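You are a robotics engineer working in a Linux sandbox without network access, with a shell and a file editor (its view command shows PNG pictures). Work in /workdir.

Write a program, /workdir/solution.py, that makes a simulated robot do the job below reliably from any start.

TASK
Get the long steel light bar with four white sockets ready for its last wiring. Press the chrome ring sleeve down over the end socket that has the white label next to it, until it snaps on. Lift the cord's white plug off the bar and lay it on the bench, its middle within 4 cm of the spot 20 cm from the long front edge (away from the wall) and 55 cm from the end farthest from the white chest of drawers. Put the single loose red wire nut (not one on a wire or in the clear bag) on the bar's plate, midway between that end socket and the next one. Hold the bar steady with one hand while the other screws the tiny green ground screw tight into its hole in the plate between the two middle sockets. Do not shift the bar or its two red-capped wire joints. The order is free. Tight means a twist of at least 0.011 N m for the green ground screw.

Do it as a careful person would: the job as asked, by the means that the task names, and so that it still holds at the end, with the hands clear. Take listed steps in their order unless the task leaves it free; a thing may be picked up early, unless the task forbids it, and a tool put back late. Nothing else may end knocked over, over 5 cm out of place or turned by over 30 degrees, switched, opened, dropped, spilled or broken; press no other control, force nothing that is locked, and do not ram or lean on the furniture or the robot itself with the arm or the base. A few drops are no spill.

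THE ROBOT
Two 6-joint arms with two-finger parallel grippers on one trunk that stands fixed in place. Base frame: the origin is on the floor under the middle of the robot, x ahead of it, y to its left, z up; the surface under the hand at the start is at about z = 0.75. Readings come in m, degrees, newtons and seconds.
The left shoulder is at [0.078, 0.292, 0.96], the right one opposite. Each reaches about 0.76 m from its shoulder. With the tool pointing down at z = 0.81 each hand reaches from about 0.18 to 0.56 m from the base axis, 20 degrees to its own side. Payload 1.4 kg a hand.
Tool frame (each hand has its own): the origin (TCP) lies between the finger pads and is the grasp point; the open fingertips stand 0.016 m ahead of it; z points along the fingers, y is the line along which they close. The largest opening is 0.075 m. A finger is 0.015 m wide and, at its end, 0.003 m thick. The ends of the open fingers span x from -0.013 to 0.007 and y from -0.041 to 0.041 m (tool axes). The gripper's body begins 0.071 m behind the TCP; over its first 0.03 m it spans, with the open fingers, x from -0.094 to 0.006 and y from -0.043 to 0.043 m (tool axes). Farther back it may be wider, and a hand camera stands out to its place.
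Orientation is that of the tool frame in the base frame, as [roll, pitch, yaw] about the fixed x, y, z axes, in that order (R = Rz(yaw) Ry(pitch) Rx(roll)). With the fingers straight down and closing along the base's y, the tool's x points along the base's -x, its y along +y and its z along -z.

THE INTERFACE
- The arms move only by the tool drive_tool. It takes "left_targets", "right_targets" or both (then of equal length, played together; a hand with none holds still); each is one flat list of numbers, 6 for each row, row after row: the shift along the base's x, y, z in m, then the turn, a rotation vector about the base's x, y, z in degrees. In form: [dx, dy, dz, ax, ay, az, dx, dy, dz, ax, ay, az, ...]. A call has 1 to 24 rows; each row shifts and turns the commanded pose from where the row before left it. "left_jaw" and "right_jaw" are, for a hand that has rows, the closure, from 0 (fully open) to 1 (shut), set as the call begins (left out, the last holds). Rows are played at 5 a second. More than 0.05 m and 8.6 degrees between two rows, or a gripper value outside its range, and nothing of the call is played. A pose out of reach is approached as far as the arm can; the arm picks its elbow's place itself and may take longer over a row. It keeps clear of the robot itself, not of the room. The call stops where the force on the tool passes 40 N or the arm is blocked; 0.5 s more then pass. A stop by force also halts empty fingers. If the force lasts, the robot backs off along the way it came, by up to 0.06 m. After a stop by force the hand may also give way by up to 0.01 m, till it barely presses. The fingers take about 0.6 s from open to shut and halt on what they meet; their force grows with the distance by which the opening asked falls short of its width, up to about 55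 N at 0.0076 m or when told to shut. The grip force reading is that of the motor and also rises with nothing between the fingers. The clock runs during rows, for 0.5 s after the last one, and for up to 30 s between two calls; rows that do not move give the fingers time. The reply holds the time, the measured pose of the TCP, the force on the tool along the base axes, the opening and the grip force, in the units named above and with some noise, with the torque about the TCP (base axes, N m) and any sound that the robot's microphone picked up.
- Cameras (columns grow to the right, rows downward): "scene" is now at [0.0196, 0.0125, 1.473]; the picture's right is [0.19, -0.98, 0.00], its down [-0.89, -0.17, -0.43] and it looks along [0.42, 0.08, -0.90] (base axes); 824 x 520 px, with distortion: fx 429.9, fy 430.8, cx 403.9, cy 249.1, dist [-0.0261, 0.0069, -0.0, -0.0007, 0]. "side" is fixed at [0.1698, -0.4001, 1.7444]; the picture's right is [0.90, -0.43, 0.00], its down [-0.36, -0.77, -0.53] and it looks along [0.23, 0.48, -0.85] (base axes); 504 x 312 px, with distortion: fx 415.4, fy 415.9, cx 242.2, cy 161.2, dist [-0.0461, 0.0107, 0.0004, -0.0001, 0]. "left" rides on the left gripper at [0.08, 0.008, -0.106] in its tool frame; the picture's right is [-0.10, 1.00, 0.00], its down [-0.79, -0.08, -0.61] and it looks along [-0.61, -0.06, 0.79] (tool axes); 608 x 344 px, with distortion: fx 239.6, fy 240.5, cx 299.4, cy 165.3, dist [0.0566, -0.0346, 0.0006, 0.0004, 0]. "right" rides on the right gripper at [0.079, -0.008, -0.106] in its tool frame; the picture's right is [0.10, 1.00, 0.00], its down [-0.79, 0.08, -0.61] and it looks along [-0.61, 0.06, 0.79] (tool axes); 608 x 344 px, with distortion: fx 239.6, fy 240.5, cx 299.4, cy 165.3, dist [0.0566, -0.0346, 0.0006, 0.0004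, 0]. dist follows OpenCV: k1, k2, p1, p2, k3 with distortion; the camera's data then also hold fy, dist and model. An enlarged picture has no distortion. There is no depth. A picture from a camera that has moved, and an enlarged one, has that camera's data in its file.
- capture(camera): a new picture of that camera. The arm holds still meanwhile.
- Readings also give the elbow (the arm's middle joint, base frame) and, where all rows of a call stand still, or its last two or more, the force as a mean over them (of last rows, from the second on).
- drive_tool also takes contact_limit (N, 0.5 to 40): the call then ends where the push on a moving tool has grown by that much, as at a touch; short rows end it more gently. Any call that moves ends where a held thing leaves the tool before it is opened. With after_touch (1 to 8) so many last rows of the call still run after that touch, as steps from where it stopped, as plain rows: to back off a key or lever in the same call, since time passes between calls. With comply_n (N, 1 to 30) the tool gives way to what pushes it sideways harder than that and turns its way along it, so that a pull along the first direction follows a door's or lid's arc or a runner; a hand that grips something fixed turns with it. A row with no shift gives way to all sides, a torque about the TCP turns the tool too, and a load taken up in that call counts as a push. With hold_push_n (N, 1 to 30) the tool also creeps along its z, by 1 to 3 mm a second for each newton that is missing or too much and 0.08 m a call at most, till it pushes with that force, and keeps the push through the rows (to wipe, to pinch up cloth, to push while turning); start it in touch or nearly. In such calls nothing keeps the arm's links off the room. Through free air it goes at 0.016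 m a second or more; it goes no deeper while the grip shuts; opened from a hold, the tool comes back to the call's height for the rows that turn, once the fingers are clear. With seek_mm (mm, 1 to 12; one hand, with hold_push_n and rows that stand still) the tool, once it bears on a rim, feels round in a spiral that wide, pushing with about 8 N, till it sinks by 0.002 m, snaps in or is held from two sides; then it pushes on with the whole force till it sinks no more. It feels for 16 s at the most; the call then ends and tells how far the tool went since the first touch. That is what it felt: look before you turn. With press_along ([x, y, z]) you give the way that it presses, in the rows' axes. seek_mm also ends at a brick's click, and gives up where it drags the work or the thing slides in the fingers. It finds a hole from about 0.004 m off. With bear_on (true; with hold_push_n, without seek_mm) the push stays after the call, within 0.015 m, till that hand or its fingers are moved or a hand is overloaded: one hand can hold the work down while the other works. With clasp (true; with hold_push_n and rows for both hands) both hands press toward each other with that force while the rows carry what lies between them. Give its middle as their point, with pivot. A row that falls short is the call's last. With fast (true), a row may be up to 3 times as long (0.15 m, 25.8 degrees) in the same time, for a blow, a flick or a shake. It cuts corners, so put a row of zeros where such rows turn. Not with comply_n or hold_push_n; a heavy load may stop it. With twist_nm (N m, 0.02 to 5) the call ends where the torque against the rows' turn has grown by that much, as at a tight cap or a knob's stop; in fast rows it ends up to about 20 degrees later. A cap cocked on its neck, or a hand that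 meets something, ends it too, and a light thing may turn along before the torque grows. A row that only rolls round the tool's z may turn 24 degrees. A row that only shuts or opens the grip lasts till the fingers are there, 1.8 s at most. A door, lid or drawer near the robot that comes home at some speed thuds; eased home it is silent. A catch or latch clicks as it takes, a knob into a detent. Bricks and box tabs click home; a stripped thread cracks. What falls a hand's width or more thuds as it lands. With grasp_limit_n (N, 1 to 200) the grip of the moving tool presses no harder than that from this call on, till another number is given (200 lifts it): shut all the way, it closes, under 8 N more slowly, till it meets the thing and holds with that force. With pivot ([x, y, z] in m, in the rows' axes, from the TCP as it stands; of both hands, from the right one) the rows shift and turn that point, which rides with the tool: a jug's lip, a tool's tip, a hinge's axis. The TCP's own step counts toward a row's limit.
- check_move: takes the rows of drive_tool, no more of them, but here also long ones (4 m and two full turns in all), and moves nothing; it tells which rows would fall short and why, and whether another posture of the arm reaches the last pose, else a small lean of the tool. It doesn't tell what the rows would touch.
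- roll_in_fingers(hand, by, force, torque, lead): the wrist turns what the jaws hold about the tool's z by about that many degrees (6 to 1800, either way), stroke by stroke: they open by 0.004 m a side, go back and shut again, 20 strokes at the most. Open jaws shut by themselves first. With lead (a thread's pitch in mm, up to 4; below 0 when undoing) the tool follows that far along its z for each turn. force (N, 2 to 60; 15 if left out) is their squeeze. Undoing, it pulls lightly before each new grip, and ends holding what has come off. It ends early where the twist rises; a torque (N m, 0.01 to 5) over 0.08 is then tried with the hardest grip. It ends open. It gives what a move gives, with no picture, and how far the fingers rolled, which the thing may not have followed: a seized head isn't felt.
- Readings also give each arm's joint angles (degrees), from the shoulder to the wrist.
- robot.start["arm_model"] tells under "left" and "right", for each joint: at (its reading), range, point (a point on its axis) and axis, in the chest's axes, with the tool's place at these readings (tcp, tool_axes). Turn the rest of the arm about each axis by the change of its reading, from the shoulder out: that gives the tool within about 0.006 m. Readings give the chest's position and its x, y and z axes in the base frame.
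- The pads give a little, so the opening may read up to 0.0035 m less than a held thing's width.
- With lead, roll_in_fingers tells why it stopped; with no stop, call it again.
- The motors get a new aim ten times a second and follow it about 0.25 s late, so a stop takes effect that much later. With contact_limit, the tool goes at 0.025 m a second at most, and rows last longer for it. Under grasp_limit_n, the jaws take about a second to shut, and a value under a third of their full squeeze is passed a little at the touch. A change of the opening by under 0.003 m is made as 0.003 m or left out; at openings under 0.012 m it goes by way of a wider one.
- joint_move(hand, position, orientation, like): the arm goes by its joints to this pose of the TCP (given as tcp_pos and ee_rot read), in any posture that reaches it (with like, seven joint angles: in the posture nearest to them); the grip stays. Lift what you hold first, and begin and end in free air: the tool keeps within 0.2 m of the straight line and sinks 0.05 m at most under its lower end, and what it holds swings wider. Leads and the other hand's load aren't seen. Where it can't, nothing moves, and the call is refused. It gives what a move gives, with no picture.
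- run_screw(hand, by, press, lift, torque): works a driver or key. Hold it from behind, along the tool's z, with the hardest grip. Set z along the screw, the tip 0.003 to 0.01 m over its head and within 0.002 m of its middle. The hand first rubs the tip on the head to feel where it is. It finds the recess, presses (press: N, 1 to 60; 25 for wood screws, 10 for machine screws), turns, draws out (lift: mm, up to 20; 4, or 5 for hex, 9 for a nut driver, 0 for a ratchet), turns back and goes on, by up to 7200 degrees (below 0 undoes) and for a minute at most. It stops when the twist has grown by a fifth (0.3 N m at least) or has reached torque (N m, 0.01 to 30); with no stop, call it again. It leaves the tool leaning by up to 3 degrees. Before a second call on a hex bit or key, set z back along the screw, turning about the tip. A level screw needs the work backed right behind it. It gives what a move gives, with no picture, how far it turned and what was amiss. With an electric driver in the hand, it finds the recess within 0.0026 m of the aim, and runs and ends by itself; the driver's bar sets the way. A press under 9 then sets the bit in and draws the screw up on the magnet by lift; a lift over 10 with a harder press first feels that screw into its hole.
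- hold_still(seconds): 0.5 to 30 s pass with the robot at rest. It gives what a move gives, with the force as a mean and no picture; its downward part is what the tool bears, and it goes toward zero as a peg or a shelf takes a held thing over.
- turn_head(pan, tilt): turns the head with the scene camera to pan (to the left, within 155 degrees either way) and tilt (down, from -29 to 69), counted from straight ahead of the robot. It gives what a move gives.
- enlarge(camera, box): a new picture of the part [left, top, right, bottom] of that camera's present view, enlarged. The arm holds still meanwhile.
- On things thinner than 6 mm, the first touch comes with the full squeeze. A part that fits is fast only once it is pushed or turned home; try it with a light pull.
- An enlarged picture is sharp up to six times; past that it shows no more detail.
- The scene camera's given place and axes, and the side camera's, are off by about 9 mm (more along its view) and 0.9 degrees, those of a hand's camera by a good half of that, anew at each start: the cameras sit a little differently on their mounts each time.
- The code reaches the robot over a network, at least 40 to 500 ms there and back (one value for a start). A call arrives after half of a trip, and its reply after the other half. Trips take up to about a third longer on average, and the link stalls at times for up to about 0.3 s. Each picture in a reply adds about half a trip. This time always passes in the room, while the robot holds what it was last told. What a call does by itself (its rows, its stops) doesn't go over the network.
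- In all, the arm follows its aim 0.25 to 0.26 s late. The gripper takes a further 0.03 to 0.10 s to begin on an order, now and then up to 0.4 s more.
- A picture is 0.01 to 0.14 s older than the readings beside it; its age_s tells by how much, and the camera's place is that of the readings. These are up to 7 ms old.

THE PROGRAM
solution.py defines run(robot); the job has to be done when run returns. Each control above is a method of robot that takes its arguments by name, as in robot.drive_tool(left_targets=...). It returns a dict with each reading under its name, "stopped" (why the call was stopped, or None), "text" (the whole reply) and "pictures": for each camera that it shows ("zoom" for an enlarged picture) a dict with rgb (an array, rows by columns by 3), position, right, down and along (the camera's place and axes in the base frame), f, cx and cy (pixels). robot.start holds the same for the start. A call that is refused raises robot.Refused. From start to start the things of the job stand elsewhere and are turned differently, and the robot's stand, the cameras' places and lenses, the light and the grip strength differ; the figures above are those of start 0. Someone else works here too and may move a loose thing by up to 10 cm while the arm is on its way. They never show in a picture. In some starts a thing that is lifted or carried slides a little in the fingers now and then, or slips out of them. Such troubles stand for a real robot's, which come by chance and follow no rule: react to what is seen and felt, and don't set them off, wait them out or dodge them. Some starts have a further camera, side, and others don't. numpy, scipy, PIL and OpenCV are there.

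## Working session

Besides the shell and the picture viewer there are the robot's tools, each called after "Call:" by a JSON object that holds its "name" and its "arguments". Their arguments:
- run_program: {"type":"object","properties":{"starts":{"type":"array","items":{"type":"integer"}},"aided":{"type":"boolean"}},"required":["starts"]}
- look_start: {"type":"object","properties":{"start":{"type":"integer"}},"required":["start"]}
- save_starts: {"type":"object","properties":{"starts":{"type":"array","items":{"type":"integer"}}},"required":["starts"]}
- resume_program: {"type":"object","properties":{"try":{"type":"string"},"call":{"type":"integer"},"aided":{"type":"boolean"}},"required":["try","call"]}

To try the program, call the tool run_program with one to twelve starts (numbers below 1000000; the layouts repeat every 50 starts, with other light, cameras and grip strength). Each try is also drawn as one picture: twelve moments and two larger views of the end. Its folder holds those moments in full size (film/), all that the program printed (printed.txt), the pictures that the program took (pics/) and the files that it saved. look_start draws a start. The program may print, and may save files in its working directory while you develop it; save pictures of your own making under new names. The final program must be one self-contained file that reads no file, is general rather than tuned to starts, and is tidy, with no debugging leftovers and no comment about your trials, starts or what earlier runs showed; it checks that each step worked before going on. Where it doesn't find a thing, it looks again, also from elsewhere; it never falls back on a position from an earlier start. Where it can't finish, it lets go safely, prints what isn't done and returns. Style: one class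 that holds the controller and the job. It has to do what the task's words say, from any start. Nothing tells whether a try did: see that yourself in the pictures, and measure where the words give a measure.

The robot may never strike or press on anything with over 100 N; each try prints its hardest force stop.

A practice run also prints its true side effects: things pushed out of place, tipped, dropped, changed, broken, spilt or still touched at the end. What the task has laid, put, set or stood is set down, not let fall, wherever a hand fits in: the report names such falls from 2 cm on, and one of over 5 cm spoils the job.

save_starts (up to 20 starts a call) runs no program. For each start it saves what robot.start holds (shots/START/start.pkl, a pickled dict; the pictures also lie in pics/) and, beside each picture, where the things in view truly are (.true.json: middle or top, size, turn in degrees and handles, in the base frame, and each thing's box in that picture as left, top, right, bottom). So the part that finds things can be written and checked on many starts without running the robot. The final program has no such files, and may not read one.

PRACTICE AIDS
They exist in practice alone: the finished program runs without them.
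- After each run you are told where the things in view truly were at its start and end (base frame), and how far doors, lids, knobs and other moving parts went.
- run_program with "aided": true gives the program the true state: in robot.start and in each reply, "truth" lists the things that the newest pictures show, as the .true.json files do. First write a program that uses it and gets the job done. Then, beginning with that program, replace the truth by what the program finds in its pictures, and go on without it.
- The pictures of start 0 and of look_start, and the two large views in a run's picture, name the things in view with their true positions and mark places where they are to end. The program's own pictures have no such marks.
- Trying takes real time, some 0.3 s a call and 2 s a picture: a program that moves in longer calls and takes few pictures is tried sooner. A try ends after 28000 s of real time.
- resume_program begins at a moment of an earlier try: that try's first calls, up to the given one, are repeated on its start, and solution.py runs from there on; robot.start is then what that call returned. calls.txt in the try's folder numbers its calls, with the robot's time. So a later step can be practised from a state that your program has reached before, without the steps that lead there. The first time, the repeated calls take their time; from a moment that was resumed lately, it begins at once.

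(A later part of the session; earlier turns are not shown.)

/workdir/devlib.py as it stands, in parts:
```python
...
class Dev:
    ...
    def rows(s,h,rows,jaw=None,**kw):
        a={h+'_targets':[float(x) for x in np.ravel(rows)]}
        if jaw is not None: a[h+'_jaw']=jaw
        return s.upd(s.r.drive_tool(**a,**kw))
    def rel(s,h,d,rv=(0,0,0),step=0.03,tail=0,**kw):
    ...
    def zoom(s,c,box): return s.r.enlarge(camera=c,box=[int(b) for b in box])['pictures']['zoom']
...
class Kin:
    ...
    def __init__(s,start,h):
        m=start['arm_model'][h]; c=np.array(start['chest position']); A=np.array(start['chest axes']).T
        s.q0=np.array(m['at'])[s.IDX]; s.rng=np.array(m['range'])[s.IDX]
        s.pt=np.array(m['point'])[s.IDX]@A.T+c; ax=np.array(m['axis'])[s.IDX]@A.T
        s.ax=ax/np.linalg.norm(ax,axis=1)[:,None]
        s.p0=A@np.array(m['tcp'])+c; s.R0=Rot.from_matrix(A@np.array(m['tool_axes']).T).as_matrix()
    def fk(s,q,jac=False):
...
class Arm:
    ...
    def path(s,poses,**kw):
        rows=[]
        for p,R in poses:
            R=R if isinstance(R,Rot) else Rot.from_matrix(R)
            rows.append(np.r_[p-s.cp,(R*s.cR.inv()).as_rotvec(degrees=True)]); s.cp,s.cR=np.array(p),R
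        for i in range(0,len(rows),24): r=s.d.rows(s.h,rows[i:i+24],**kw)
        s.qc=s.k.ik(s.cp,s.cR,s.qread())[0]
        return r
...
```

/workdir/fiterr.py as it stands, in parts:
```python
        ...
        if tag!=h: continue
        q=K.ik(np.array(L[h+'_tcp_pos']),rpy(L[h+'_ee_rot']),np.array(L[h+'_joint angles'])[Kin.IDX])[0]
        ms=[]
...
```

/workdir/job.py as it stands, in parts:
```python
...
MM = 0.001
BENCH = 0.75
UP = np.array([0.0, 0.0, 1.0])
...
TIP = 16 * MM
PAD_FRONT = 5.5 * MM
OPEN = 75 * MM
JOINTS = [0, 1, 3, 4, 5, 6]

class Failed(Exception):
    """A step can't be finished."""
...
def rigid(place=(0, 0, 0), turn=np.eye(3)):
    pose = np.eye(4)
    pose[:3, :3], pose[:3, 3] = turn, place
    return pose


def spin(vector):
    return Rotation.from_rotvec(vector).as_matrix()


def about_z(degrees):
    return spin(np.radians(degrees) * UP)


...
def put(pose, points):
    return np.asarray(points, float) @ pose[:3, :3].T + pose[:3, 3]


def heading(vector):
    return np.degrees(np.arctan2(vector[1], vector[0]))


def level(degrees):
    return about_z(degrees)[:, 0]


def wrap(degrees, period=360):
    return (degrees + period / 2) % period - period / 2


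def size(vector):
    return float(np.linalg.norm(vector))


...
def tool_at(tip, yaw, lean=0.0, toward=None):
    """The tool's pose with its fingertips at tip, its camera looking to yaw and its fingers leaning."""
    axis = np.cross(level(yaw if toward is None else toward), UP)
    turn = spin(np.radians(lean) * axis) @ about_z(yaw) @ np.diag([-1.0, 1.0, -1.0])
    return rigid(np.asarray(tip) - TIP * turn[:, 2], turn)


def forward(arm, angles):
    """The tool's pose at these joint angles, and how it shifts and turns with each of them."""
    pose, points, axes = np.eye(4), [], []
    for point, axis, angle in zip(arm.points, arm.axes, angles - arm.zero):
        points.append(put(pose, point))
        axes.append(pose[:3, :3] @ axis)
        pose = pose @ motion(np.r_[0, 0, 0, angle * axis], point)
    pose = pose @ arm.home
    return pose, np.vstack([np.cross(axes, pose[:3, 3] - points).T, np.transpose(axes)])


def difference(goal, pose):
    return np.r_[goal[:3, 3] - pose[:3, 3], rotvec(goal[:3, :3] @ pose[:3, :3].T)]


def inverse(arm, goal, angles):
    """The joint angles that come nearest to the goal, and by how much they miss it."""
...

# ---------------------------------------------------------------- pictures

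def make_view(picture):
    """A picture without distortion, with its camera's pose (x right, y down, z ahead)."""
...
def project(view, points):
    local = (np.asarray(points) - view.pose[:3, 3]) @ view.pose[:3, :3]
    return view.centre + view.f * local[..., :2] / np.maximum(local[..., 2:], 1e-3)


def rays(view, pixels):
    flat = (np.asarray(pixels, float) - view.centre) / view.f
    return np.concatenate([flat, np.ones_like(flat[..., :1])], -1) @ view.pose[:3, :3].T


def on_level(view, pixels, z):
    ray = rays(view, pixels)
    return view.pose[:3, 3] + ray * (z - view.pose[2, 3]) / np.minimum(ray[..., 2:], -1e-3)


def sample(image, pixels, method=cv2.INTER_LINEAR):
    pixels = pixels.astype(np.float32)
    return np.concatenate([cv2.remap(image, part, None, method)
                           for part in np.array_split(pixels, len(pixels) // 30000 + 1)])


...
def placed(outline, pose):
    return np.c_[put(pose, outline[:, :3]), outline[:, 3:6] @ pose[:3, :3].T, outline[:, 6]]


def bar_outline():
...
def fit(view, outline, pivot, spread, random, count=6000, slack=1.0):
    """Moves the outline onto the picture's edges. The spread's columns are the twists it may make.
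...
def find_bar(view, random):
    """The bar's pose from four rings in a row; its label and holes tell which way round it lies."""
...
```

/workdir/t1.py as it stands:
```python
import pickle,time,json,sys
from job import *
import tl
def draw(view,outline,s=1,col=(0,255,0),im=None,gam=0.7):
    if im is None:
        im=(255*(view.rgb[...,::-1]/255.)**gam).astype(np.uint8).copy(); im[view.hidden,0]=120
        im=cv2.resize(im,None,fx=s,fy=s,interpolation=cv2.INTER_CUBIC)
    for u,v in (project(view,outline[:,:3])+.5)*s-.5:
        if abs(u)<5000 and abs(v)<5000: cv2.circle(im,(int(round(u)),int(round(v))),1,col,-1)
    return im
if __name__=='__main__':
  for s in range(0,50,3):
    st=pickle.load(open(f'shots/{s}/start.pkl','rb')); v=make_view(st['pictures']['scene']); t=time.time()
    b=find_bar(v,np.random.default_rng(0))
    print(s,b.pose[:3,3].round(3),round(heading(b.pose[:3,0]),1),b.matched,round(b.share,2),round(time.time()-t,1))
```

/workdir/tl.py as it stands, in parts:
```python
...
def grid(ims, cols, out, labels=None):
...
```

```bash
cd /workdir
cat >> job.py <<'EOF'


def pad_corner(view, guess, inward):
    """The pixel of a dark fingertip's inner corner in front of a plain, bright ground, or None."""
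    grey = cv2.resize(view.rgb.astype(np.float32).mean(2), None, fx=3, fy=3, interpolation=cv2.INTER_CUBIC)
    column, row = np.meshgrid(np.arange(grey.shape[1]), np.arange(grey.shape[0]))
    window = (np.abs(column - 3 * guess[0]) < 0.33 * view.f) & (np.abs(row - 3 * guess[1]) < 0.33 * view.f)
    dark, bright = np.percentile(grey[window], [1, 60])
    _, labels = cv2.connectedComponents(((grey < (dark + bright) / 2) & window).astype(np.uint8))
    foot = labels[row[window].max()]
    if bright < dark + 40 or not foot.any():
        return None
    finger = labels == np.bincount(foot[foot > 0]).argmax()
    corner = np.argmax(np.where(finger, 0.8 * inward * column - row, -np.inf))
    x, y = column.flat[corner], row.flat[corner]
    ground = (np.hypot(column - x, row - y) < 0.09 * view.f) & (row < y - 0.02 * view.f)
    if not ground.any() or grey[ground].min() < dark + 0.7 * (bright - dark):
        return None
    return (np.array([x, y]) + 0.5) / 3 - 0.5


def gripper_hulls(width):
    """Corner points of the two fingers and of the gripper's body."""
    finger = np.array([(6, 0, 16), (-8, 0, 16), (6, 4, 16), (-8, 4, 16), (-39, 0, -21), (-59, 0, -47),
                       (6, 9, -15), (6, 18, -32), (6, 24, -64), (6, 0, -64), (-59, 24, -64)]) * MM
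    body = np.array([(x, y, z) for x in (-94, 8) for y in (-62, 62) for z in (-62, -80)]) * MM
    return [(finger + [0, width / 2, 0]) * [1, side, 1] for side in (-1, 1)] + [body]


class Job:
    def __init__(self, robot):
        self.robot = robot
        self.now = dict(robot.start)
        self.random = np.random.default_rng(0)
        self.left, self.right = self.model_arm("left"), self.model_arm("right")
        self.bar = None

    # ------------------------------------------------------------ the arms

    def model_arm(self, name):
        """An arm's kinematics and camera mount. Its errors are six joint offsets and a shift."""
        model = self.now["arm_model"][name]
        chest = rigid(self.now["chest position"], np.transpose(self.now["chest axes"]))
        axes = np.array(model["axis"])[JOINTS] @ chest[:3, :3].T
        home = chest @ rigid(model["tcp"], np.transpose(model["tool_axes"]))
        home[:3, :3] = Rotation.from_matrix(home[:3, :3]).as_matrix()
        lens = np.linalg.inv(home) @ make_view(self.now["pictures"][name]).pose
        zero = np.radians(model["at"])[JOINTS]
        return Record(name=name, points=put(chest, model["point"])[JOINTS], zero=zero, home=home,
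                      axes=axes / np.linalg.norm(axes, axis=1, keepdims=True),
                      limits=np.radians(model["range"])[JOINTS], lens=lens, mount=lens, reading=home,
                      errors=np.zeros(9), seen_at=zero,
                      doubt=np.diag(np.r_[np.radians([1.2, 0.8, 0.8, 0.8, 0.8, 3.5]), [0.012, 0.012, 0.008]] ** 2))

    def call(self, control, **arguments):
        reply = getattr(self.robot, control)(**arguments)
        self.now.update(reply)
        for arm in (self.left, self.right):
            if arm.name + "_tcp_pos" in reply:
                turn = Rotation.from_euler("xyz", reply[arm.name + "_ee_rot"], degrees=True).as_matrix()
                arm.reading = rigid(reply[arm.name + "_tcp_pos"], turn)
        return reply

    def read(self, arm, what):
        return np.array(self.now[f"{arm.name}_{what}"])

    def angles(self, arm):
        """The joint angles as they truly stand."""
        return inverse(arm, arm.reading, np.radians(self.read(arm, "joint angles"))[JOINTS])[0] + arm.errors[:6]

    def pose(self, arm):
        """The tool's true pose."""
        return rigid(arm.errors[6:]) @ forward(arm, self.angles(arm))[0]

    def tip(self, arm):
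        return put(self.pose(arm), TIP * UP)

    def solve(self, arm, goal):
        """The true joint angles for a true pose, and by how much they miss it."""
        goal = rigid(-arm.errors[6:]) @ goal
        bearing = heading(goal[:3, 3] - arm.points[0])
        roll = wrap(heading(-goal[:3, 0]) - bearing)
        return inverse(arm, goal, np.radians([-bearing, 45, 70, 65, 90, np.clip(roll, -110, 110)]))

    def reachable(self, arm, goal):
        angles, miss = self.solve(arm, goal)
        read = angles - arm.errors[:6]
        room = np.degrees(np.minimum(read - arm.limits[:, 0], arm.limits[:, 1] - read))
        return miss < 1e-4 and room.min() > 2 and room[2] > 16

    def as_read(self, arm, goal):
        """What the readings say when the tool truly stands at the goal."""
        angles, _ = self.solve(arm, goal)
        return (forward(arm, angles - arm.errors[:6])[0] @ np.linalg.inv(forward(arm, angles)[0])
                @ rigid(-arm.errors[6:]) @ goal)

    def upright(self, arm, tip, yaw, least=0):
        """The most upright pose in reach with the fingertips at tip; it leans away from the shoulder."""
        for lean in np.arange(least, 45, 1.0):
            goal = tool_at(tip, yaw, lean, heading(tip - arm.points[0]))
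            if self.reachable(arm, goal):
                return goal
        raise Failed(f"the {arm.name} hand can't reach {np.round(tip, 2)}")

    def bearing(self, arm, point):
        return heading(point - arm.points[0])

    def play(self, arm, rows, width=None, **options):
        """Plays rows of shifts and turns (m and radians), up to the first stop."""
        rows = np.reshape(rows, (-1, 6)) * [1, 1, 1, *[np.degrees(1)] * 3]
        if width is not None:
            options[arm.name + "_jaw"] = float(np.clip(1 - width / OPEN, 0, 1))
        for first in range(0, len(rows), 24):
            reply = self.call("drive_tool", **{arm.name + "_targets": rows[first:first + 24].ravel().tolist()}, **options)
            if reply["stopped"]:
                break
        return reply

    def move(self, arm, *goals, step=0.025, rest=1, **options):
        """Moves in straight lines through true poses."""
        rows, last = [], arm.reading
        for goal in goals:
            aim = self.as_read(arm, goal)
            way = difference(aim, last)
            count = int(np.ceil(max(size(way[:3]) / step, size(way[3:]) / min(0.12, 6 * step), 1)))
            rows, last = rows + [way / count] * count, aim
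        return self.play(arm, rows + [np.zeros(6)] * rest, **options)

    def settle(self, arm, goal, within=1.0 * MM, tries=8, **options):
        """Creeps up on a pose against the joints' friction; tells whether the fingertips got there."""
        aim = self.as_read(arm, goal)
        for _ in range(tries):
            way = difference(aim, arm.reading)
            if size(put(aim, TIP * UP) - put(arm.reading, TIP * UP)) < within and size(way[3:]) < 0.01 + 5 * within:
                return True
            count = int(np.clip(size(way[:3]) / MM + 1, 2, 10))
            self.play(arm, [0.7 * way / count] * count + [np.zeros(6)], **options)
        return False

    def swing(self, arm, goal, **options):
        """Goes through free air by the joints, so that every pose on the way is in reach."""
        start, end = self.angles(arm), self.solve(arm, goal)[0]
        count = int(np.abs(end - start).max() / np.radians(4)) + 1
        poses = [forward(arm, start + (end - start) * k / count - arm.errors[:6])[0] for k in range(count + 1)]
        rows = []
        for before, after in zip(poses, poses[1:]):
            way = difference(after, before)
            parts = int(max(size(way[:3]) / 0.04, size(way[3:]) / 0.14)) + 1
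            rows += [way / parts] * parts
        return self.play(arm, rows + [np.zeros(6)], **options)

    def set_jaws(self, arm, width, **options):
        self.play(arm, np.zeros((3, 6)), width, **options)
        return float(self.read(arm, "width"))

    # ------------------------------------------------------------ the cameras

    def look(self, arm, at=None, zoom=1.0):
        """A picture from a hand, enlarged round a point if one is given."""
        if at is None:
            view = make_view(self.robot.capture(camera=arm.name)["pictures"][arm.name])
        else:
            whole = make_view(self.robot.start["pictures"][arm.name])
            whole.pose = self.pose(arm) @ arm.mount
            view = self.enlarged(arm.name, whole, at, zoom)
        arm.reading = view.pose @ np.linalg.inv(arm.lens)
        view.pose = self.pose(arm) @ arm.mount
        hidden = np.zeros(view.hidden.shape, np.uint8)
        for hull in gripper_hulls(float(self.read(arm, "width"))):
            corners = cv2.convexHull(project(view, put(self.pose(arm), hull)).astype(np.int32))
            cv2.fillConvexPoly(hidden, corners, 1)
        view.hidden = cv2.dilate(hidden, np.ones((5, 5))) > 0
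        return view

    def enlarged(self, camera, whole, at, zoom):
        frame = np.array(whole.rgb.shape[1::-1])
        corner = np.clip(project(whole, at) - frame / zoom / 2, 0, frame - frame / zoom)
        box = np.r_[corner, corner + frame / zoom].round().astype(int).tolist()
        return make_view(self.robot.enlarge(camera=camera, box=box)["pictures"]["zoom"])

    def calibrate(self, arm):
        """Finds where the camera truly sits from the open fingers' two corners; tells whether it could."""
        corners = np.array([[PAD_FRONT, side * OPEN / 2, TIP] for side in (-1, 1)])
        view = self.look(arm, put(self.pose(arm), corners.mean(0)), 2.6)
        view.pose = arm.lens
        pixels = [pad_corner(view, guess, inward) for guess, inward in zip(project(view, corners), (1, -1))]
        if any(pixel is None for pixel in pixels):
            return False
        normal = np.cross(*rays(view, pixels))
        normal /= size(normal)
        turn = spin(np.cross(normal, normal * [1, 0, 1]))
        sights = rays(view, pixels) @ turn.T
        across = [np.eye(3) - np.outer(sight, sight) / (sight @ sight) for sight in sights]
        place = np.linalg.solve(sum(across), sum(a @ corner for a, corner in zip(across, corners)))
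        if abs(normal[1]) > 0.04 or size(place - arm.lens[:3, 3]) > 0.035:
            return False
        arm.mount = rigid(place, turn @ arm.lens[:3, :3])
        return True

    def locate(self, arm, view=None):
        """Learns the arm's errors from how the bar lies in the hand's picture; gives the picture."""
        view = view or self.look(arm)
        angles, pose = self.angles(arm), self.pose(arm)
        travel = np.abs(angles - arm.errors[:6] - arm.seen_at)
        drift = np.r_[np.radians(0.1) + 0.012 * travel, np.full(3, 0.3 * MM + 0.002 * travel[:4].max())]
        doubt = arm.doubt + np.diag(drift ** 2)
        jacobian = np.c_[forward(arm, angles)[1], np.eye(6, 3)]
        spread = np.linalg.cholesky(jacobian @ doubt @ jacobian.T)
        outline = placed(bar_outline(), self.bar)
        for wider, count in ((1, 40000 if size(spread[:3]) > 0.012 else 6000), (2, 60000)):
            result = fit(view, outline, pose[:3, 3], wider * spread, self.random, count)
            if result.matched >= 50 and result.share > 0.5:
                break
        else:
            view.located = False
            return view
        truly = np.linalg.inv(result.motion) @ pose
        gain = doubt @ jacobian.T @ np.linalg.inv(jacobian @ doubt @ jacobian.T)
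        for _ in range(3):
            arm.errors = arm.errors + gain @ difference(truly, self.pose(arm))
        arm.doubt = np.linalg.inv(np.linalg.inv(doubt) + 0.2 * jacobian.T @ result.information @ jacobian)
        arm.seen_at = self.angles(arm) - arm.errors[:6]
        view.pose, view.located = self.pose(arm) @ arm.mount, True
        return view
EOF
cat > dev.py <<'EOF'
import sys,pickle,time
sys.path.insert(0,'/workdir')
import job
from job import *
from t1 import draw
np.set_printoptions(precision=4,suppress=True,linewidth=160)
_fit=job.fit
LAST={}
def fit2(*a,**k):
    r=_fit(*a,**k); LAST['fit']=r; return r
job.fit=fit2
class Dev(Job):
    n=0
    def snap(s,view,tag,outline=None,pts=None):
        s.n+=1
        im=draw(view,np.zeros((0,7)) if outline is None else outline)
        if pts is not None:
            for u,v in project(view,np.atleast_2d(pts)): cv2.drawMarker(im,(int(round(u)),int(round(v))),(0,0,255),cv2.MARKER_CROSS,12,1)
        cv2.imwrite(f'd{s.n:03d}_{tag}.png',im); pickle.dump(view,open(f'd{s.n:03d}_{tag}.pkl','wb'))
    def locate(s,arm,view=None):
        t=time.time(); v=super().locate(arm,view); r=LAST['fit']
        print(f'  locate#{s.n+1}',arm.name,v.located,r.matched,round(r.share,2),'tw',(r.twist[:3]*1000).round(1),np.degrees(r.twist[3:]).round(2),'err',np.degrees(arm.errors[:6]).round(1),(arm.errors[6:]*1000).round(1),round(time.time()-t,1))
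        s.snap(v,'loc',placed(bar_outline(),s.bar)); return v
    def show(s,arm,tag=''):
        P=s.pose(arm); r=s.now
        print(tag,'t',r['time_s'],'tip',(s.tip(arm)*1000).round(1),'z',P[:3,2].round(3),'yaw',round(heading(-P[:3,0]),1),'F',r[arm.name+'_ft_force'],'w',r[arm.name+'_width'],r[arm.name+'_grasp_force'],'q',np.degrees(s.angles(arm)).round(0),r.get('stopped'))
    def save(s,name):
        pickle.dump({k:v for k,v in s.__dict__.items() if k not in('robot',)},open(name,'wb'))
    @classmethod
    def load(c,robot,name):
        s=c.__new__(c); s.__dict__.update(pickle.load(open(name,'rb'))); s.robot=robot; return s
EOF
sed -i 's/whole = make_view(self.robot.start\["pictures"\]\[arm.name\])/whole = arm.whole/; s/errors=np.zeros(9), seen_at=zero,/errors=np.zeros(9), seen_at=zero, whole=whole,/; s/        lens = np.linalg.inv(home) @ make_view(self.now\["pictures"\]\[name\]).pose/        whole = make_view(self.now["pictures"][name])\n        lens = np.linalg.inv(home) @ whole.pose/' job.py
cat > t3.py <<'EOF'
from dev import *
class R: pass
r=R(); r.start=pickle.load(open('shots/0/start.pkl','rb'))
j=Dev(r)
for a in (j.left,j.right):
  print(np.degrees(j.angles(a)), a.lens)
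  for yaw in (-90,-40,0,40,90):
    tip=np.array([.45,.2 if a is j.left else -.2,.76]); g=tool_at(tip,yaw+j.bearing(a,tip),5,j.bearing(a,tip)); t=time.time(); q,m=j.solve(a,g); print(yaw,np.degrees(q).round(1),m,time.time()-t)
print(tool_at([0,0,0],0,20)[:3,2])
EOF
python3 t3.py
```

```text
[24.96 26.69 82.73 70.52 89.73 24.64] [[-0.0988 -0.7853 -0.6112  0.0793]
 [ 0.9951 -0.078  -0.0607  0.0071]
 [ 0.     -0.6142  0.7892 -0.1066]
 [ 0.      0.      0.      1.    ]]
-90 [ 20.8  37.9 103.2  33.9  90.6 -83.5] 5.869434758036354e-08 0.0023331642150878906
-40 [ 18.2  43.3  92.6  39.2  90.3 -36.2] 1.0062716350950987e-09 0.0021920204162597656
0 [14.3 45.  89.2 40.8 90.  -0. ] 2.6242785563316375e-10 0.0021986961364746094
40 [10.5 43.3 92.6 39.1 89.7 36.2] 1.0155032357552677e-09 0.002088308334350586
90 [  7.9  37.9 103.2  33.9  89.4  83.5] 5.917406507818191e-08 0.0020389556884765625
[-37.07  24.8   85.09  69.46  90.22 -36.9 ] [[ 0.0964 -0.7855 -0.6113  0.079 ]
 [ 0.9953  0.0766  0.0584 -0.0077]
 [ 0.0009 -0.6141  0.7893 -0.1068]
 [ 0.      0.      0.      1.    ]]
-90 [  7.9  38.  103.2  33.9  89.4  83.5] 2.6840250057560086e-09 0.005860328674316406
-40 [10.6 43.3 92.5 39.2 89.7 36.2] 6.211002228184008e-07 0.003504037857055664
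0 [14.4 45.  89.2 40.8 90.  -0. ] 3.3645627402509795e-10 0.0031576156616210938
40 [ 18.3  43.3  92.5  39.2  90.3 -36.2] 3.4575838795310854e-07 0.002933502197265625
90 [ 17.   20.3 136.5  19.7  90.7 118. ] 0.8181411311274399 0.01747918128967285
[ 0.342   0.     -0.9397]
```

```bash
cd /workdir; python3 - <<'EOF'
s=open('job.py').read()
s=s.replace("""        roll = wrap(heading(-goal[:3, 0]) - bearing)
        return inverse(arm, goal, np.radians([-bearing, 45, 70, 65, 90, np.clip(roll, -110, 110)]))""","""        roll, sense = np.clip(wrap(heading(-goal[:3, 0]) - bearing), -110, 110), arm.axes[0, 2]
        return inverse(arm, goal, np.radians([sense * bearing, 45, 90, 45, 90, -sense * roll]))""")
s+='''
    # ------------------------------------------------------------ the survey

    def park(self, arm):
        """Takes a hand up and to its own side, out of the head's view of the work."""
        tip = np.array([0.3, 0.44 * np.sign(arm.points[0, 1]), BENCH + 0.2])
        self.swing(arm, self.upright(arm, tip, self.bearing(arm, tip)))

    def survey(self):
        for arm in (self.left, self.right):
            self.park(arm)
        self.call("turn_head", pan=0, tilt=58)
        whole = make_view(self.robot.capture(camera="scene")["pictures"]["scene"])
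        found = find_bar(whole, self.random)
        view = self.enlarged("scene", whole, found.pose[:3, 3], 2.2)
        best = None
        for way in (0, 180):
            pose = found.pose @ rigid(turn=about_z(way))
            result = fit(view, placed(bar_outline(), pose), pose[:3, 3], np.diag([2, 2, 5, 15, 15, 8]) * MM, self.random)
            if best is None or result.matched > best.matched:
                best, best.pose = result, result.motion @ pose
        self.bar = rigid([*best.pose[:2, 3], BENCH], about_z(heading(best.pose[:3, 0])))
        self.overview = view
        view.pose = self.bar @ np.linalg.inv(best.pose) @ view.pose
'''
open('job.py','w').write(s)
EOF
cat >> dev.py <<'EOF'
def truth(r,*names):
    out=[]
    for t in r.get('truth',[]) or []:
        if any(n in t['name'] for n in names): out.append({k:v for k,v in t.items() if k not in('box','boxes')})
    return out
TB=rigid([0.50675,0.0695,0.75],about_z(-84.2))
def w0(j,p): return put(j.bar@np.linalg.inv(TB),p)
EOF
cat > solution.py <<'EOF'
import sys
sys.path.insert(0,'/workdir')
from dev import *
def run(robot):
    j=Dev(robot); L=j.left
    j.survey(); print(j.bar, heading(j.bar[:3,0])); j.snap(j.overview,'ov',placed(bar_outline(),j.bar))
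    tip=put(j.bar,[-0.07,0.0,0.13])
    j.swing(L,j.upright(L,tip,j.bearing(L,tip),10)); j.show(L)
    print('cal',j.calibrate(L),L.mount[:3,3])
    j.locate(L); j.show(L)
    s=w0(j,[0.57,0.22,0.75])
    yaw=j.bearing(L,s)-90
    j.swing(L,j.upright(L,s+[-.02,0,0.075],yaw,15)); j.locate(L); j.show(L)
    print('cal',j.calibrate(L),L.mount[:3,3])
    j.move(L,j.upright(L,s+[0,0,0.02],yaw),width=0.02); j.locate(L); j.show(L)
    j.snap(j.look(L,s,5),'screw',pts=s)
    g=j.upright(L,s+[0,0,0.012],yaw); print(j.settle(L,g)); j.locate(L); j.show(L)
    j.snap(j.look(L,s,5),'screw',pts=s)
    j.save('state.pkl')
EOF
```

```text
(no output)
```

Call:
{"name": "run_program", "arguments": {"starts": [0], "aided": true}}

```text
start 0: the program ran to its end; ended at 46 s after 24 calls; force stops 0; side effects: none; picture: runs/011_start0/film.png
truly, at the start (base frame, m): fourth lampholder middle [0.529, -0.147, 0.767], turned to 0.0 degrees (shut -2.0, open 2.0); extension cord plug middle [0.506, -0.038, 0.76], turned -121.0 degrees; bench top top [0.46, -0.11, 0.75], turned -90.0 degrees; spare wire nut middle [0.312, -0.083, 0.762], turned -38.0 degrees; light bar last gap top [0.514, -0.076, 0.752], turned -84.0 degrees; vanity light bar middle [0.507, 0.069, 0.76], turned -84.0 degrees; wire nut middle [0.428, 0.068, 0.757], turned -127.0 degrees; black wire splice middle [0.437, 0.062, 0.757], turned -127.0 degrees; wire nut middle [0.418, 0.044, 0.757], turned -152.0 degrees; white wire splice middle [0.423, 0.035, 0.757], turned -152.0 degrees; second lampholder middle [0.499, 0.142, 0.767], turned to 0.0 degrees (shut -2.0, open 2.0); white lead middle [0.494, 0.016, 0.78]; black lead middle [0.501, 0.012, 0.784]; live cord tail middle [0.447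, 0.001, 0.753]; plug-in lampholder middle [0.49, -0.645, 0.803], turned -90.0 degrees; neutral cord tail middle [0.431, -0.015, 0.753]
truly, at the end (base frame, m): fourth lampholder middle [0.529, -0.147, 0.767], turned to 0.0 degrees (shut -2.0, open 2.0); extension cord plug middle [0.506, -0.038, 0.76], turned -121.0 degrees; bench top top [0.46, -0.11, 0.75], turned -90.0 degrees; spare wire nut middle [0.312, -0.083, 0.762], turned -38.0 degrees; light bar last gap top [0.514, -0.076, 0.752], turned -84.0 degrees; vanity light bar middle [0.507, 0.069, 0.76], turned -84.0 degrees; green ground screw middle [0.57, 0.22, 0.753], turned -90.0 degrees; first lampholder middle [0.485, 0.286, 0.767], turned to 0.0 degrees (shut -2.0, open 2.0); second lampholder middle [0.499, 0.142, 0.767], turned to 0.0 degrees (shut -2.0, open 2.0); globe bulb middle [0.509, 0.391, 0.791], turned 88.0 degrees; hardware bag middle [0.74, 0.281, 0.758]; spare wire nut middle [0.759, 0.224, 0.756], turned 106.0 degrees; spare wire nut middle [0.766, 0.239, 0.756], turned 75.0 degrees; blister pack lid middle [0.509, 0.421, 0.812], turned -2.0 degrees; mounting screw middle [0.762, 0.211, 0.753], turned 179.0 degrees; bulb blister pack middle [0.509, 0.421, 0.771], turned -2.0 degrees
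truly, parts that move: fourth lampholder turns from -2 (shut) to 2 (open) degrees: 0 at the start, 0 to 0 on the way, 0 at the end; second lampholder turns from -2 (shut) to 2 (open) degrees: 0 at the start, 0 to 0 on the way, 0 at the end; reset button slides from 0 (shut) to 3 (open) mm: -0 at the start, -0 to -0 on the way, -0 at the end; test button slides from 0 (shut) to 3 (open) mm: -0 at the start, -0 to -0 on the way, -0 at the end; power block switch turns from -12 (shut) to 12 (open) degrees: -12 at the start, -12 to -12 on the way, -12 at the end; first lampholder turns from -2 (shut) to 2 (open) degrees: 0 at the start, 0 to 0 on the way, 0 at the end; third lampholder turns from -2 (shut) to 2 (open) degrees: 0 at the start, 0 to 0 on the way, 0 at the end
[[ 0.1193  0.9929  0.      0.5204]
 [-0.9929  0.1193  0.      0.0828]
 [ 0.      0.      1.      0.75  ]
 [ 0.      0.      0.      1.    ]] -83.14969782704398
 t 16.9 tip [510.3 148.5 881.6] z [ 0.166 -0.066 -0.984] yaw -18.4 F [-6.6, 2.3, -2.2] w 0.075 0.2 q [18. 49. 52. 68. 89. -0.] None
cal False [ 0.0793  0.0071 -0.1066]
  locate#2 left True 250 0.73 tw [-22.9 -11.7  10.7] [-0.95  2.14  2.23] err [-0.7  0.1 -0.7 -1.1  1.  -3.1] [ 13.2   3.1 -12.4] 2.0
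 t 16.9 tip [534.9 159.6 872.1] z [ 0.201 -0.056 -0.978] yaw -20.9 F [-6.6, 2.3, -2.2] w 0.075 0.2 q [18. 50. 51. 67. 90. -3.] None
  locate#3 left True 132 0.68 tw [10.4  9.3  1.2] [ 0.15 -0.07  0.27] err [-1.3 -0.4  0.5 -1.8  0.6 -3.9] [  4.3 -10.7 -11.8] 1.7
 t 24.1 tip [549.6 225.6 815.4] z [ 0.249 -0.03  -0.968] yaw -97.0 F [-0.4, -0.1, -1.1] w 0.075 0.1 q [ 13.  40.  83.  42.  92. -84.] None
cal False [ 0.0793  0.0071 -0.1066]
  locate#4 left True 99 0.78 tw [2.3 0.1 1.8] [ 0.15 -0.73 -0.15] err [-1.6 -0.4  0.8 -1.5  0.3 -4.2] [  4.5 -14.  -11.5] 1.3
 t 27.5 tip [580.3 235.7 778.2] z [ 0.01  -0.001 -1.   ] yaw -97.3 F [-11.9, 1.8, 0.6] w 0.0202 0.0 q [ 10.  68.  39.  72.  90. -87.] None
False
  locate#6 left True 95 0.81 tw [ 0.2 -1.8  0.8] [ 0.03 -0.11 -0.24] err [-1.9 -0.2  0.8 -1.5  0.3 -4.2] [  4.3 -14.5 -11.3] 1.1
 t 44.3 tip [581.8 235.7 760.4] z [-0.002  0.001 -1.   ] yaw -96.9 F [2.0, -0.5, -0.2] w 0.0202 0.0 q [ 10.  71.  37.  72.  90. -87.] None
```

```bash
cd /workdir; cat >> tl.py <<'EOF'
def dsheet(run,out='v/a.png',cols=3,sel=None,s=1.0,pat='d*.png'):
    fs=sorted(glob.glob(f'{run}/{pat}'))
    if sel is not None: fs=fs[sel] if isinstance(sel,slice) else [fs[i] for i in sel]
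    ims=[cv2.imread(f) for f in fs]
    ims=[cv2.resize(i,(int(608*s),int(i.shape[0]*608*s/i.shape[1])),interpolation=cv2.INTER_AREA) for i in ims]
    grid(ims,cols,out,[f.split('/')[-1][:-4] for f in fs]); return fs
def last(k=1): return sorted(glob.glob('/workdir/runs/*'))[-k]
EOF
python3 -c "
from tl import *
fs=sorted(glob.glob(last()+'/d*.png'))+sorted(glob.glob(last()+'/pics/*zoom.png'))[1:3]
grid([cv2.resize(cv2.imread(f),(608,346)) for f in fs],3,'v/a.png',[f.split('/')[-1] for f in fs])"
```

```text
(no output)
```

View /workdir/v/a.png

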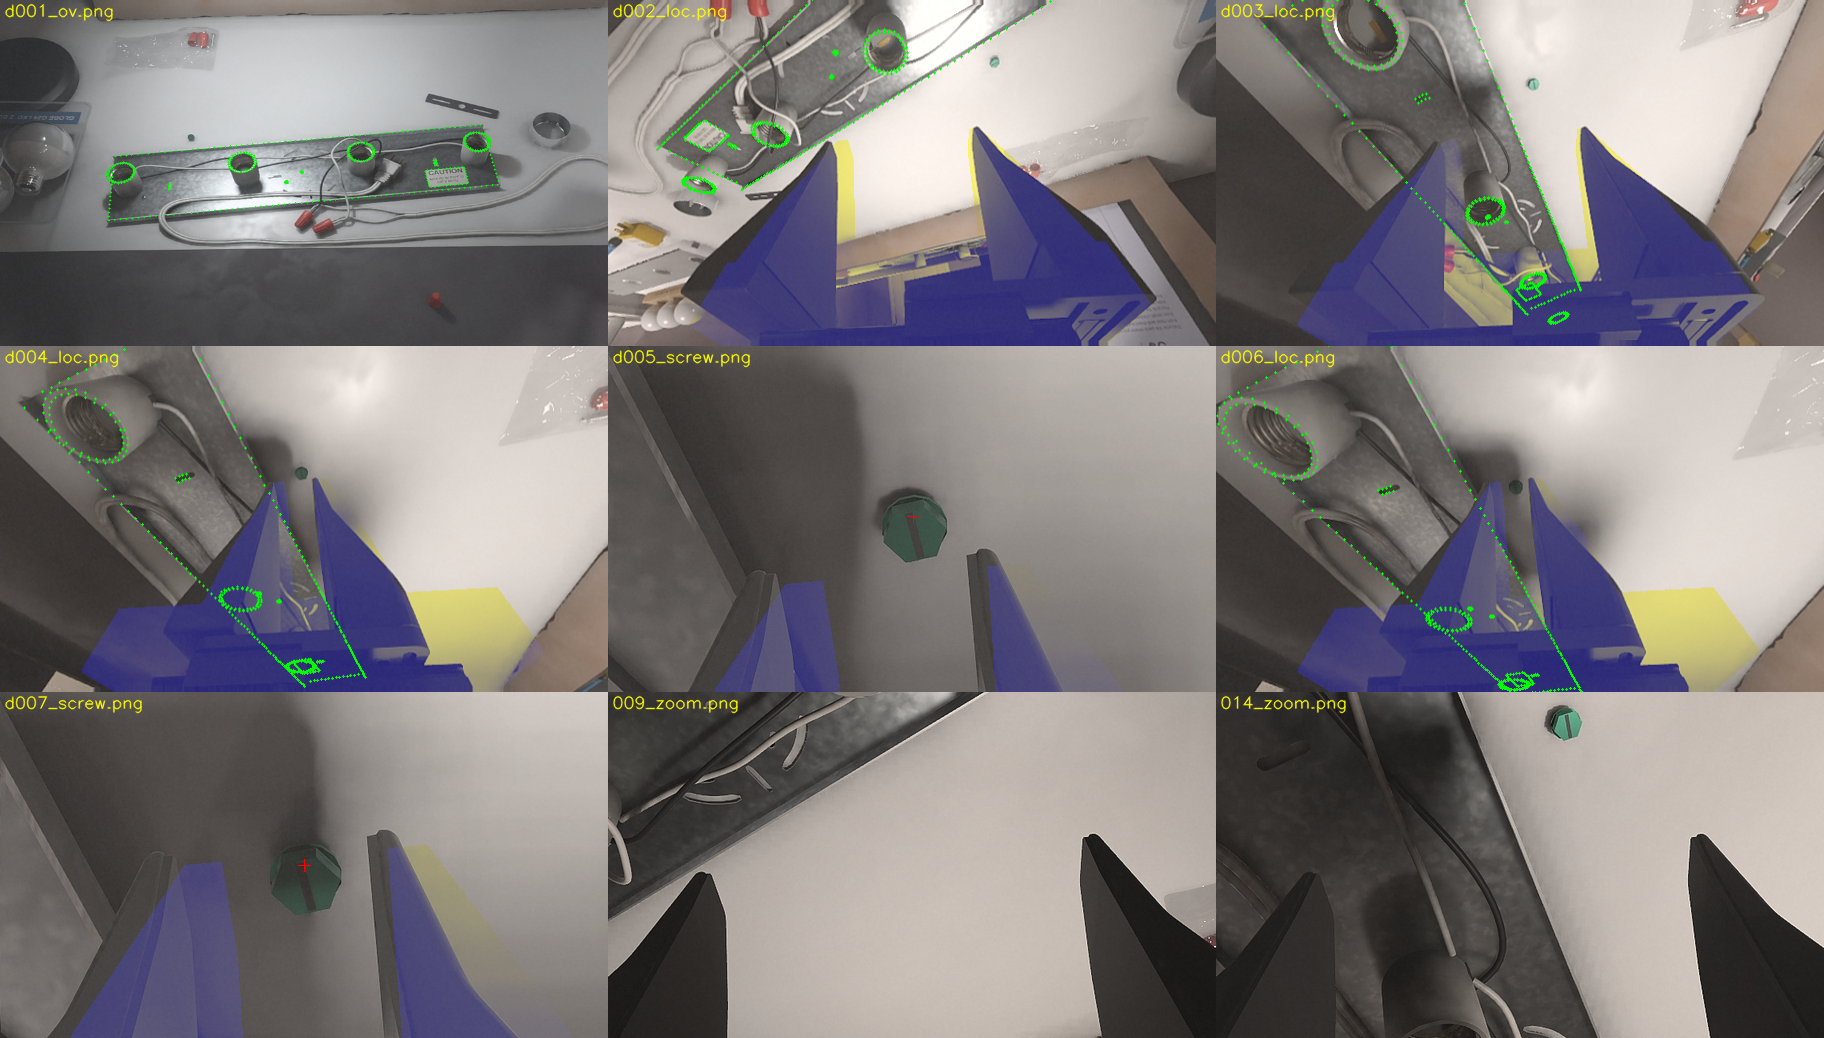

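```bash
cd /workdir; python3 - <<'EOF'
s=open('job.py').read()
a=s.index("    def calibrate(self, arm):"); b=s.index("    def locate(self, arm")
s=s[:a]+'''    def plain_ground_poses(self, arm):
        """Poses over the bar from which the fingertips show against bright bench, the best first."""
        grey = self.overview.rgb.astype(np.float32).mean(2)
        patch = np.array([(x, y) for x in np.arange(-14, 15, 2) for y in np.arange(-14, 15, 2)])
        eye, poses = Record(**vars(arm.whole)), []
        for x in np.arange(-0.2, 0.21, 0.025):
            tip = put(self.bar, [x, 0, 0.11])
            bearing = self.bearing(arm, tip)
            for lean in (15, 25):
                for yaw in (bearing, bearing / 2, 0):
                    pose = tool_at(tip - 0.02 * level(bearing), yaw, lean, bearing)
                    eye.pose = pose @ arm.mount
                    ground = on_level(eye, project(eye, put(pose, PAD_CORNERS))[:, None] + patch, BENCH)
                    shade = sample(grey, project(self.overview, ground))
                    if self.reachable(arm, pose):
                        poses.append((shade.min() / (shade.mean() + 20) - 0.002 * abs(bearing), pose))
        return [pose for _, pose in sorted(poses, key=lambda entry: -entry[0])]

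    def calibrate(self, arm):
        """Finds where the camera truly sits from the open fingers' corners, and then where the hand is."""
        sights, tried = [None, None], []
        for pose in self.plain_ground_poses(arm):
            if any(size(difference(pose, other)[:3]) < 0.03 for other in tried) or len(tried) == 6:
                continue
            tried.append(pose)
            self.swing(arm, pose, width=OPEN)
            view = self.look(arm, put(self.pose(arm), PAD_CORNERS.mean(0)), 2.6)
            view.pose = arm.lens
            for k, guess in enumerate(project(view, PAD_CORNERS)):
                pixel = pad_corner(view, guess, 1 - 2 * k)
                if pixel is not None:
                    sights[k] = rays(view, pixel) / size(rays(view, pixel))
            if any(sight is None for sight in sights):
                continue
            normal = np.cross(*sights) / size(np.cross(*sights))
            turn = spin(np.cross(normal, normal * [1, 0, 1]))
            across = [np.eye(3) - np.outer(turn @ sight, turn @ sight) for sight in sights]
            place = np.linalg.solve(sum(across), sum(a @ corner for a, corner in zip(across, PAD_CORNERS)))
            if abs(normal[1]) < 0.04 and size(place - arm.lens[:3, 3]) < 0.035:
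                arm.mount = rigid(place, turn @ arm.lens[:3, :3])
                if self.locate(arm).located:
                    return
        raise Failed(f"the {arm.name} hand's camera can't be calibrated")

'''+s[b:]
s=s.replace("JOINTS = [0","PAD_CORNERS = np.array([[PAD_FRONT, side * OPEN / 2, TIP] for side in (-1, 1)])\nJOINTS = [0")
s=s.replace("for y in (-62, 62) for z in (-62, -80)]","for y in (-width / 2 - 0.02, width / 2 + 0.02) for z in (-62, -80)]")
s=s.replace("""    body = np.array([(x, y, z) for x in (-94, 8) for y in (-width / 2 - 0.02, width / 2 + 0.02) for z in (-62, -80)]) * MM""","""    body = np.array([(x, y, z) for x in (-94, 6) for y in (-43, 43) for z in (-68, -80)]) * MM""")
s=s.replace("def pad_corner(",'''def blobs(mask):
    """The connected parts of a mask, the largest first, each as an array of its pixels."""
    count, labels = cv2.connectedComponents(mask.astype(np.uint8))
    areas = np.bincount(labels.ravel())
    order = sorted(range(1, count), key=lambda k: -areas[k])[:40]
    return [np.argwhere(labels == k)[:, ::-1].astype(float) for k in order]


def green(view):
    r, g, b = np.moveaxis(cv2.GaussianBlur(view.rgb.astype(np.float32), (0, 0), 1), 2, 0)
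    return (g - r > 0.13 * (g + r) + 3) & (g > b)


def pad_corner(''')
open('job.py','w').write(s)
s=open('dev.py').read()
s=s.replace("    def save(s,name)",'''    def settle(s,arm,goal,*a,**k):
        s.goal=goal; r=super().settle(arm,goal,*a,**k); s.goal=None; print('  settled',r); return r
    goal=None
    def play(s,arm,rows,*a,**k):
        r=super().play(arm,rows,*a,**k)
        if s.goal is not None: print('     off',((s.tip(arm)-put(s.goal,TIP*UP))*1000).round(1),np.degrees(difference(s.pose(arm),s.goal)[3:]).round(1))
        return r
    def scene(s,at,tag,zoom=6):
        w=make_view(s.robot.capture(camera='scene')['pictures']['scene']); v=s.enlarged('scene',w,at,zoom); s.snap(v,tag); return v
    def save(s,name)''')
open('dev.py','w').write(s)
EOF
cat > solution.py <<'EOF'
import sys
sys.path.insert(0,'/workdir')
from dev import *
def run(robot):
    j=Dev(robot); L=j.left; R=j.right
    j.survey(); print(j.bar, heading(j.bar[:3,0]))
    j.calibrate(R); print(R.mount[:3,3]); j.show(R); j.park(R)
    j.calibrate(L); print(L.mount[:3,3]); j.show(L)
    s=w0(j,[0.57,0.22,0.75])
    yaw=j.bearing(L,s)-90
    j.swing(L,j.upright(L,s+[-.02,0,0.075],yaw,15)); j.locate(L); j.show(L)
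    j.move(L,j.upright(L,s+[0,0,0.015],yaw),width=0.018); j.locate(L); j.show(L)
    v=j.look(L,s,5); px=blobs(green(v))[0]; s2=on_level(v,px.mean(0),BENCH+0.004); print('screw',s,s2,len(px)); j.snap(v,'screw',pts=[s,s2])
    s[:2]=s2[:2]
    g=j.upright(L,s+[0,0,0.006],yaw); j.settle(L,g); j.locate(L); j.show(L)
    v=j.look(L,s,5); px=blobs(green(v))[0]; s2=on_level(v,px.mean(0),BENCH+0.004); print('screw',s,s2,len(px)); j.snap(v,'screw',pts=[s,s2])
    s[:2]=s2[:2]; j.s=s; j.yaw=yaw
    j.save('state.pkl')
EOF
```

```text
(no output)
```

Call:
{"name": "run_program", "arguments": {"starts": [0], "aided": true}}

```text
start 0: the program crashed; ended at 58 s after 28 calls; force stops 0; side effects: none; picture: runs/012_start0/film.png
truly, at the start (base frame, m): fourth lampholder middle [0.529, -0.147, 0.767], turned to 0.0 degrees (shut -2.0, open 2.0); extension cord plug middle [0.506, -0.038, 0.76], turned -121.0 degrees; bench top top [0.46, -0.11, 0.75], turned -90.0 degrees; spare wire nut middle [0.312, -0.083, 0.762], turned -38.0 degrees; light bar last gap top [0.514, -0.076, 0.752], turned -84.0 degrees; vanity light bar middle [0.507, 0.069, 0.76], turned -84.0 degrees; wire nut middle [0.428, 0.068, 0.757], turned -127.0 degrees; black wire splice middle [0.437, 0.062, 0.757], turned -127.0 degrees; wire nut middle [0.418, 0.044, 0.757], turned -152.0 degrees; white wire splice middle [0.423, 0.035, 0.757], turned -152.0 degrees; second lampholder middle [0.499, 0.142, 0.767], turned to 0.0 degrees (shut -2.0, open 2.0); white lead middle [0.494, 0.016, 0.78]; black lead middle [0.501, 0.012, 0.784]; live cord tail middle [0.447, 0.001, 0.753]; plug-in lampholder middle [0.49, -0.645, 0.803], turned -90.0 degrees; neutral cord tail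 middle [0.431, -0.015, 0.753]
truly, at the end (base frame, m): fourth lampholder middle [0.529, -0.147, 0.767], turned to 0.0 degrees (shut -2.0, open 2.0); extension cord plug middle [0.506, -0.038, 0.76], turned -121.0 degrees; bench top top [0.46, -0.11, 0.75], turned -90.0 degrees; spare wire nut middle [0.312, -0.083, 0.762], turned -38.0 degrees; light bar last gap top [0.514, -0.076, 0.752], turned -84.0 degrees; vanity light bar middle [0.507, 0.069, 0.76], turned -84.0 degrees; green ground screw middle [0.57, 0.22, 0.753], turned -90.0 degrees; first lampholder middle [0.485, 0.286, 0.767], turned to 0.0 degrees (shut -2.0, open 2.0); second lampholder middle [0.499, 0.142, 0.767], turned to 0.0 degrees (shut -2.0, open 2.0); globe bulb middle [0.509, 0.391, 0.791], turned 88.0 degrees; hardware bag middle [0.74, 0.281, 0.758]; spare wire nut middle [0.759, 0.224, 0.756], turned 106.0 degrees; spare wire nut middle [0.766, 0.239, 0.756], turned 75.0 degrees; bulb blister pack middle [0.509, 0.421, 0.771], turned -2.0 degrees; wire nut middle [0.428, 0.068, 0.757], turned -127.0 degrees; blister pack lid middle [0.509, 0.421, 0.812], turned -2.0 degrees
truly, parts that move: fourth lampholder turns from -2 (shut) to 2 (open) degrees: 0 at the start, 0 to 0 on the way, 0 at the end; second lampholder turns from -2 (shut) to 2 (open) degrees: 0 at the start, 0 to 0 on the way, 0 at the end; reset button slides from 0 (shut) to 3 (open) mm: -0 at the start, -0 to -0 on the way, -0 at the end; test button slides from 0 (shut) to 3 (open) mm: -0 at the start, -0 to -0 on the way, -0 at the end; power block switch turns from -12 (shut) to 12 (open) degrees: -12 at the start, -12 to -12 on the way, -12 at the end; first lampholder turns from -2 (shut) to 2 (open)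 degrees: 0 at the start, 0 to 0 on the way, 0 at the end; third lampholder turns from -2 (shut) to 2 (open) degrees: 0 at the start, 0 to 0 on the way, 0 at the end
[[ 0.1191  0.9929  0.      0.5202]
 [-0.9929  0.1191  0.      0.0827]
 [ 0.      0.      1.      0.75  ]
 [ 0.      0.      0.      1.    ]] -83.16138248530612
  locate#1 right True 200 0.61 tw [-13.7 -11.7   1.2] [ 2.45  1.59 -4.74] err [ 0.4  0.2 -0.1 -0.   0.8 -5.2] [12.  15.1  0.5] 1.9
[ 0.083  -0.0115 -0.1064]
 t 17.8 tip [518.7  34.8 864.7] z [ 0.349  0.239 -0.906] yaw 22.4 F [-4.0, -2.9, 0.3] w 0.075 0.1 q [35. 52. 54. 49. 90. 11.] None
  locate#2 left True 263 0.73 tw [ -9.  -14.2  -1.5] [-1.34  1.85  1.51] err [-0.8 -0.3 -0.4 -0.7  0.6 -2.8] [ 1.7  5.8 -2.7] 1.6
[ 0.0689  0.0098 -0.0932]
 t 27.9 tip [499.2 174.6 862.3] z [ 0.423 -0.123 -0.898] yaw -1.0 F [-5.6, 1.1, 0.2] w 0.075 0.0 q [15. 28. 95. 32. 90. 13.] None
  locate#3 left True 171 0.52 tw [ 0.   1.4 -0.4] [ 0.19 -0.69  0.05] err [-1.1 -0.6 -0.  -0.1  0.2 -3.1] [ 4.8  2.2 -2.2] 1.9
 t 36.7 tip [562.7 232.  827.2] z [ 0.255 -0.047 -0.966] yaw -96.8 F [-8.4, 1.9, -0.8] w 0.075 0.0 q [ 13.  43.  79.  44.  91. -83.] None
  locate#4 left True 63 0.71 tw [-0.3 -0.1  2.5] [-0.06 -0.06 -0.11] err [-1.  -0.4  0.  -0.3  0.3 -2.9] [ 5.4  2.8 -2.4] 1.2
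 t 40.0 tip [582.7 237.8 767. ] z [ 0.004  0.008 -1.   ] yaw -97.4 F [-12.0, 2.1, 1.5] w 0.0182 0.0 q [ 12.  72.  36.  72.  91. -85.] None
screw [0.5807 0.2344 0.75  ] [0.5774 0.2376 0.754 ] 70
     off [-0.9  0.7 -2.7] [ 0.5  0.5 -0.3]
     off [-1.  -0.4 -3. ] [ 0.3  0.7 -0.2]
     off [-1.3  0.3 -5.3] [-0.2  0.3  0.1]
     off [-2.5  0.3 -4.1] [-0.2  0.5  0.1]
     off [ 1.2 -0.7  2.6] [-0.2 -0.2 -0. ]
     off [-1.2  0.1 -1.8] [-0.1  0.2  0.1]
     off [-1.5  0.4 -1.8] [-0.1  0.3  0.1]
     off [-1.2  0.1 -0.9] [-0.   0.3 -0. ]
  settled False
  locate#6 left True 55 0.72 tw [-0.2 -1.   0.5] [-0.04 -0.04 -0.07] err [-1.  -0.4  0.  -0.3  0.3 -2.9] [ 5.6  3.2 -2.7] 1.2
 t 56.8 tip [577.8 238.2 754.5] z [-0.002  0.002 -1.   ] yaw -97.1 F [-2.6, 0.5, -1.1] w 0.0182 0.1 q [ 12.  70.  41.  68.  90. -85.] None
Traceback (most recent call last):
  File "solution.py", line 16, in run
    v=j.look(L,s,5); px=blobs(green(v))[0]; s2=on_level(v,px.mean(0),BENCH+0.004); print('screw',s,s2,len(px)); j.snap(v,'screw',pts=[s,s2])
                        ~~~~~~~~~~~~~~~^^^
IndexError: list index out of range
```

```bash
cd /workdir; python3 -c "
from tl import *
dsheet(last())"; tail -5 $(ls -d runs/* | tail -1)/calls.txt | cut -c1-200
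```

```text
24 53.6 s drive_tool
25 55.2 s drive_tool
26 56.8 s drive_tool
27 57.1 s capture
28 58.0 s enlarge
```

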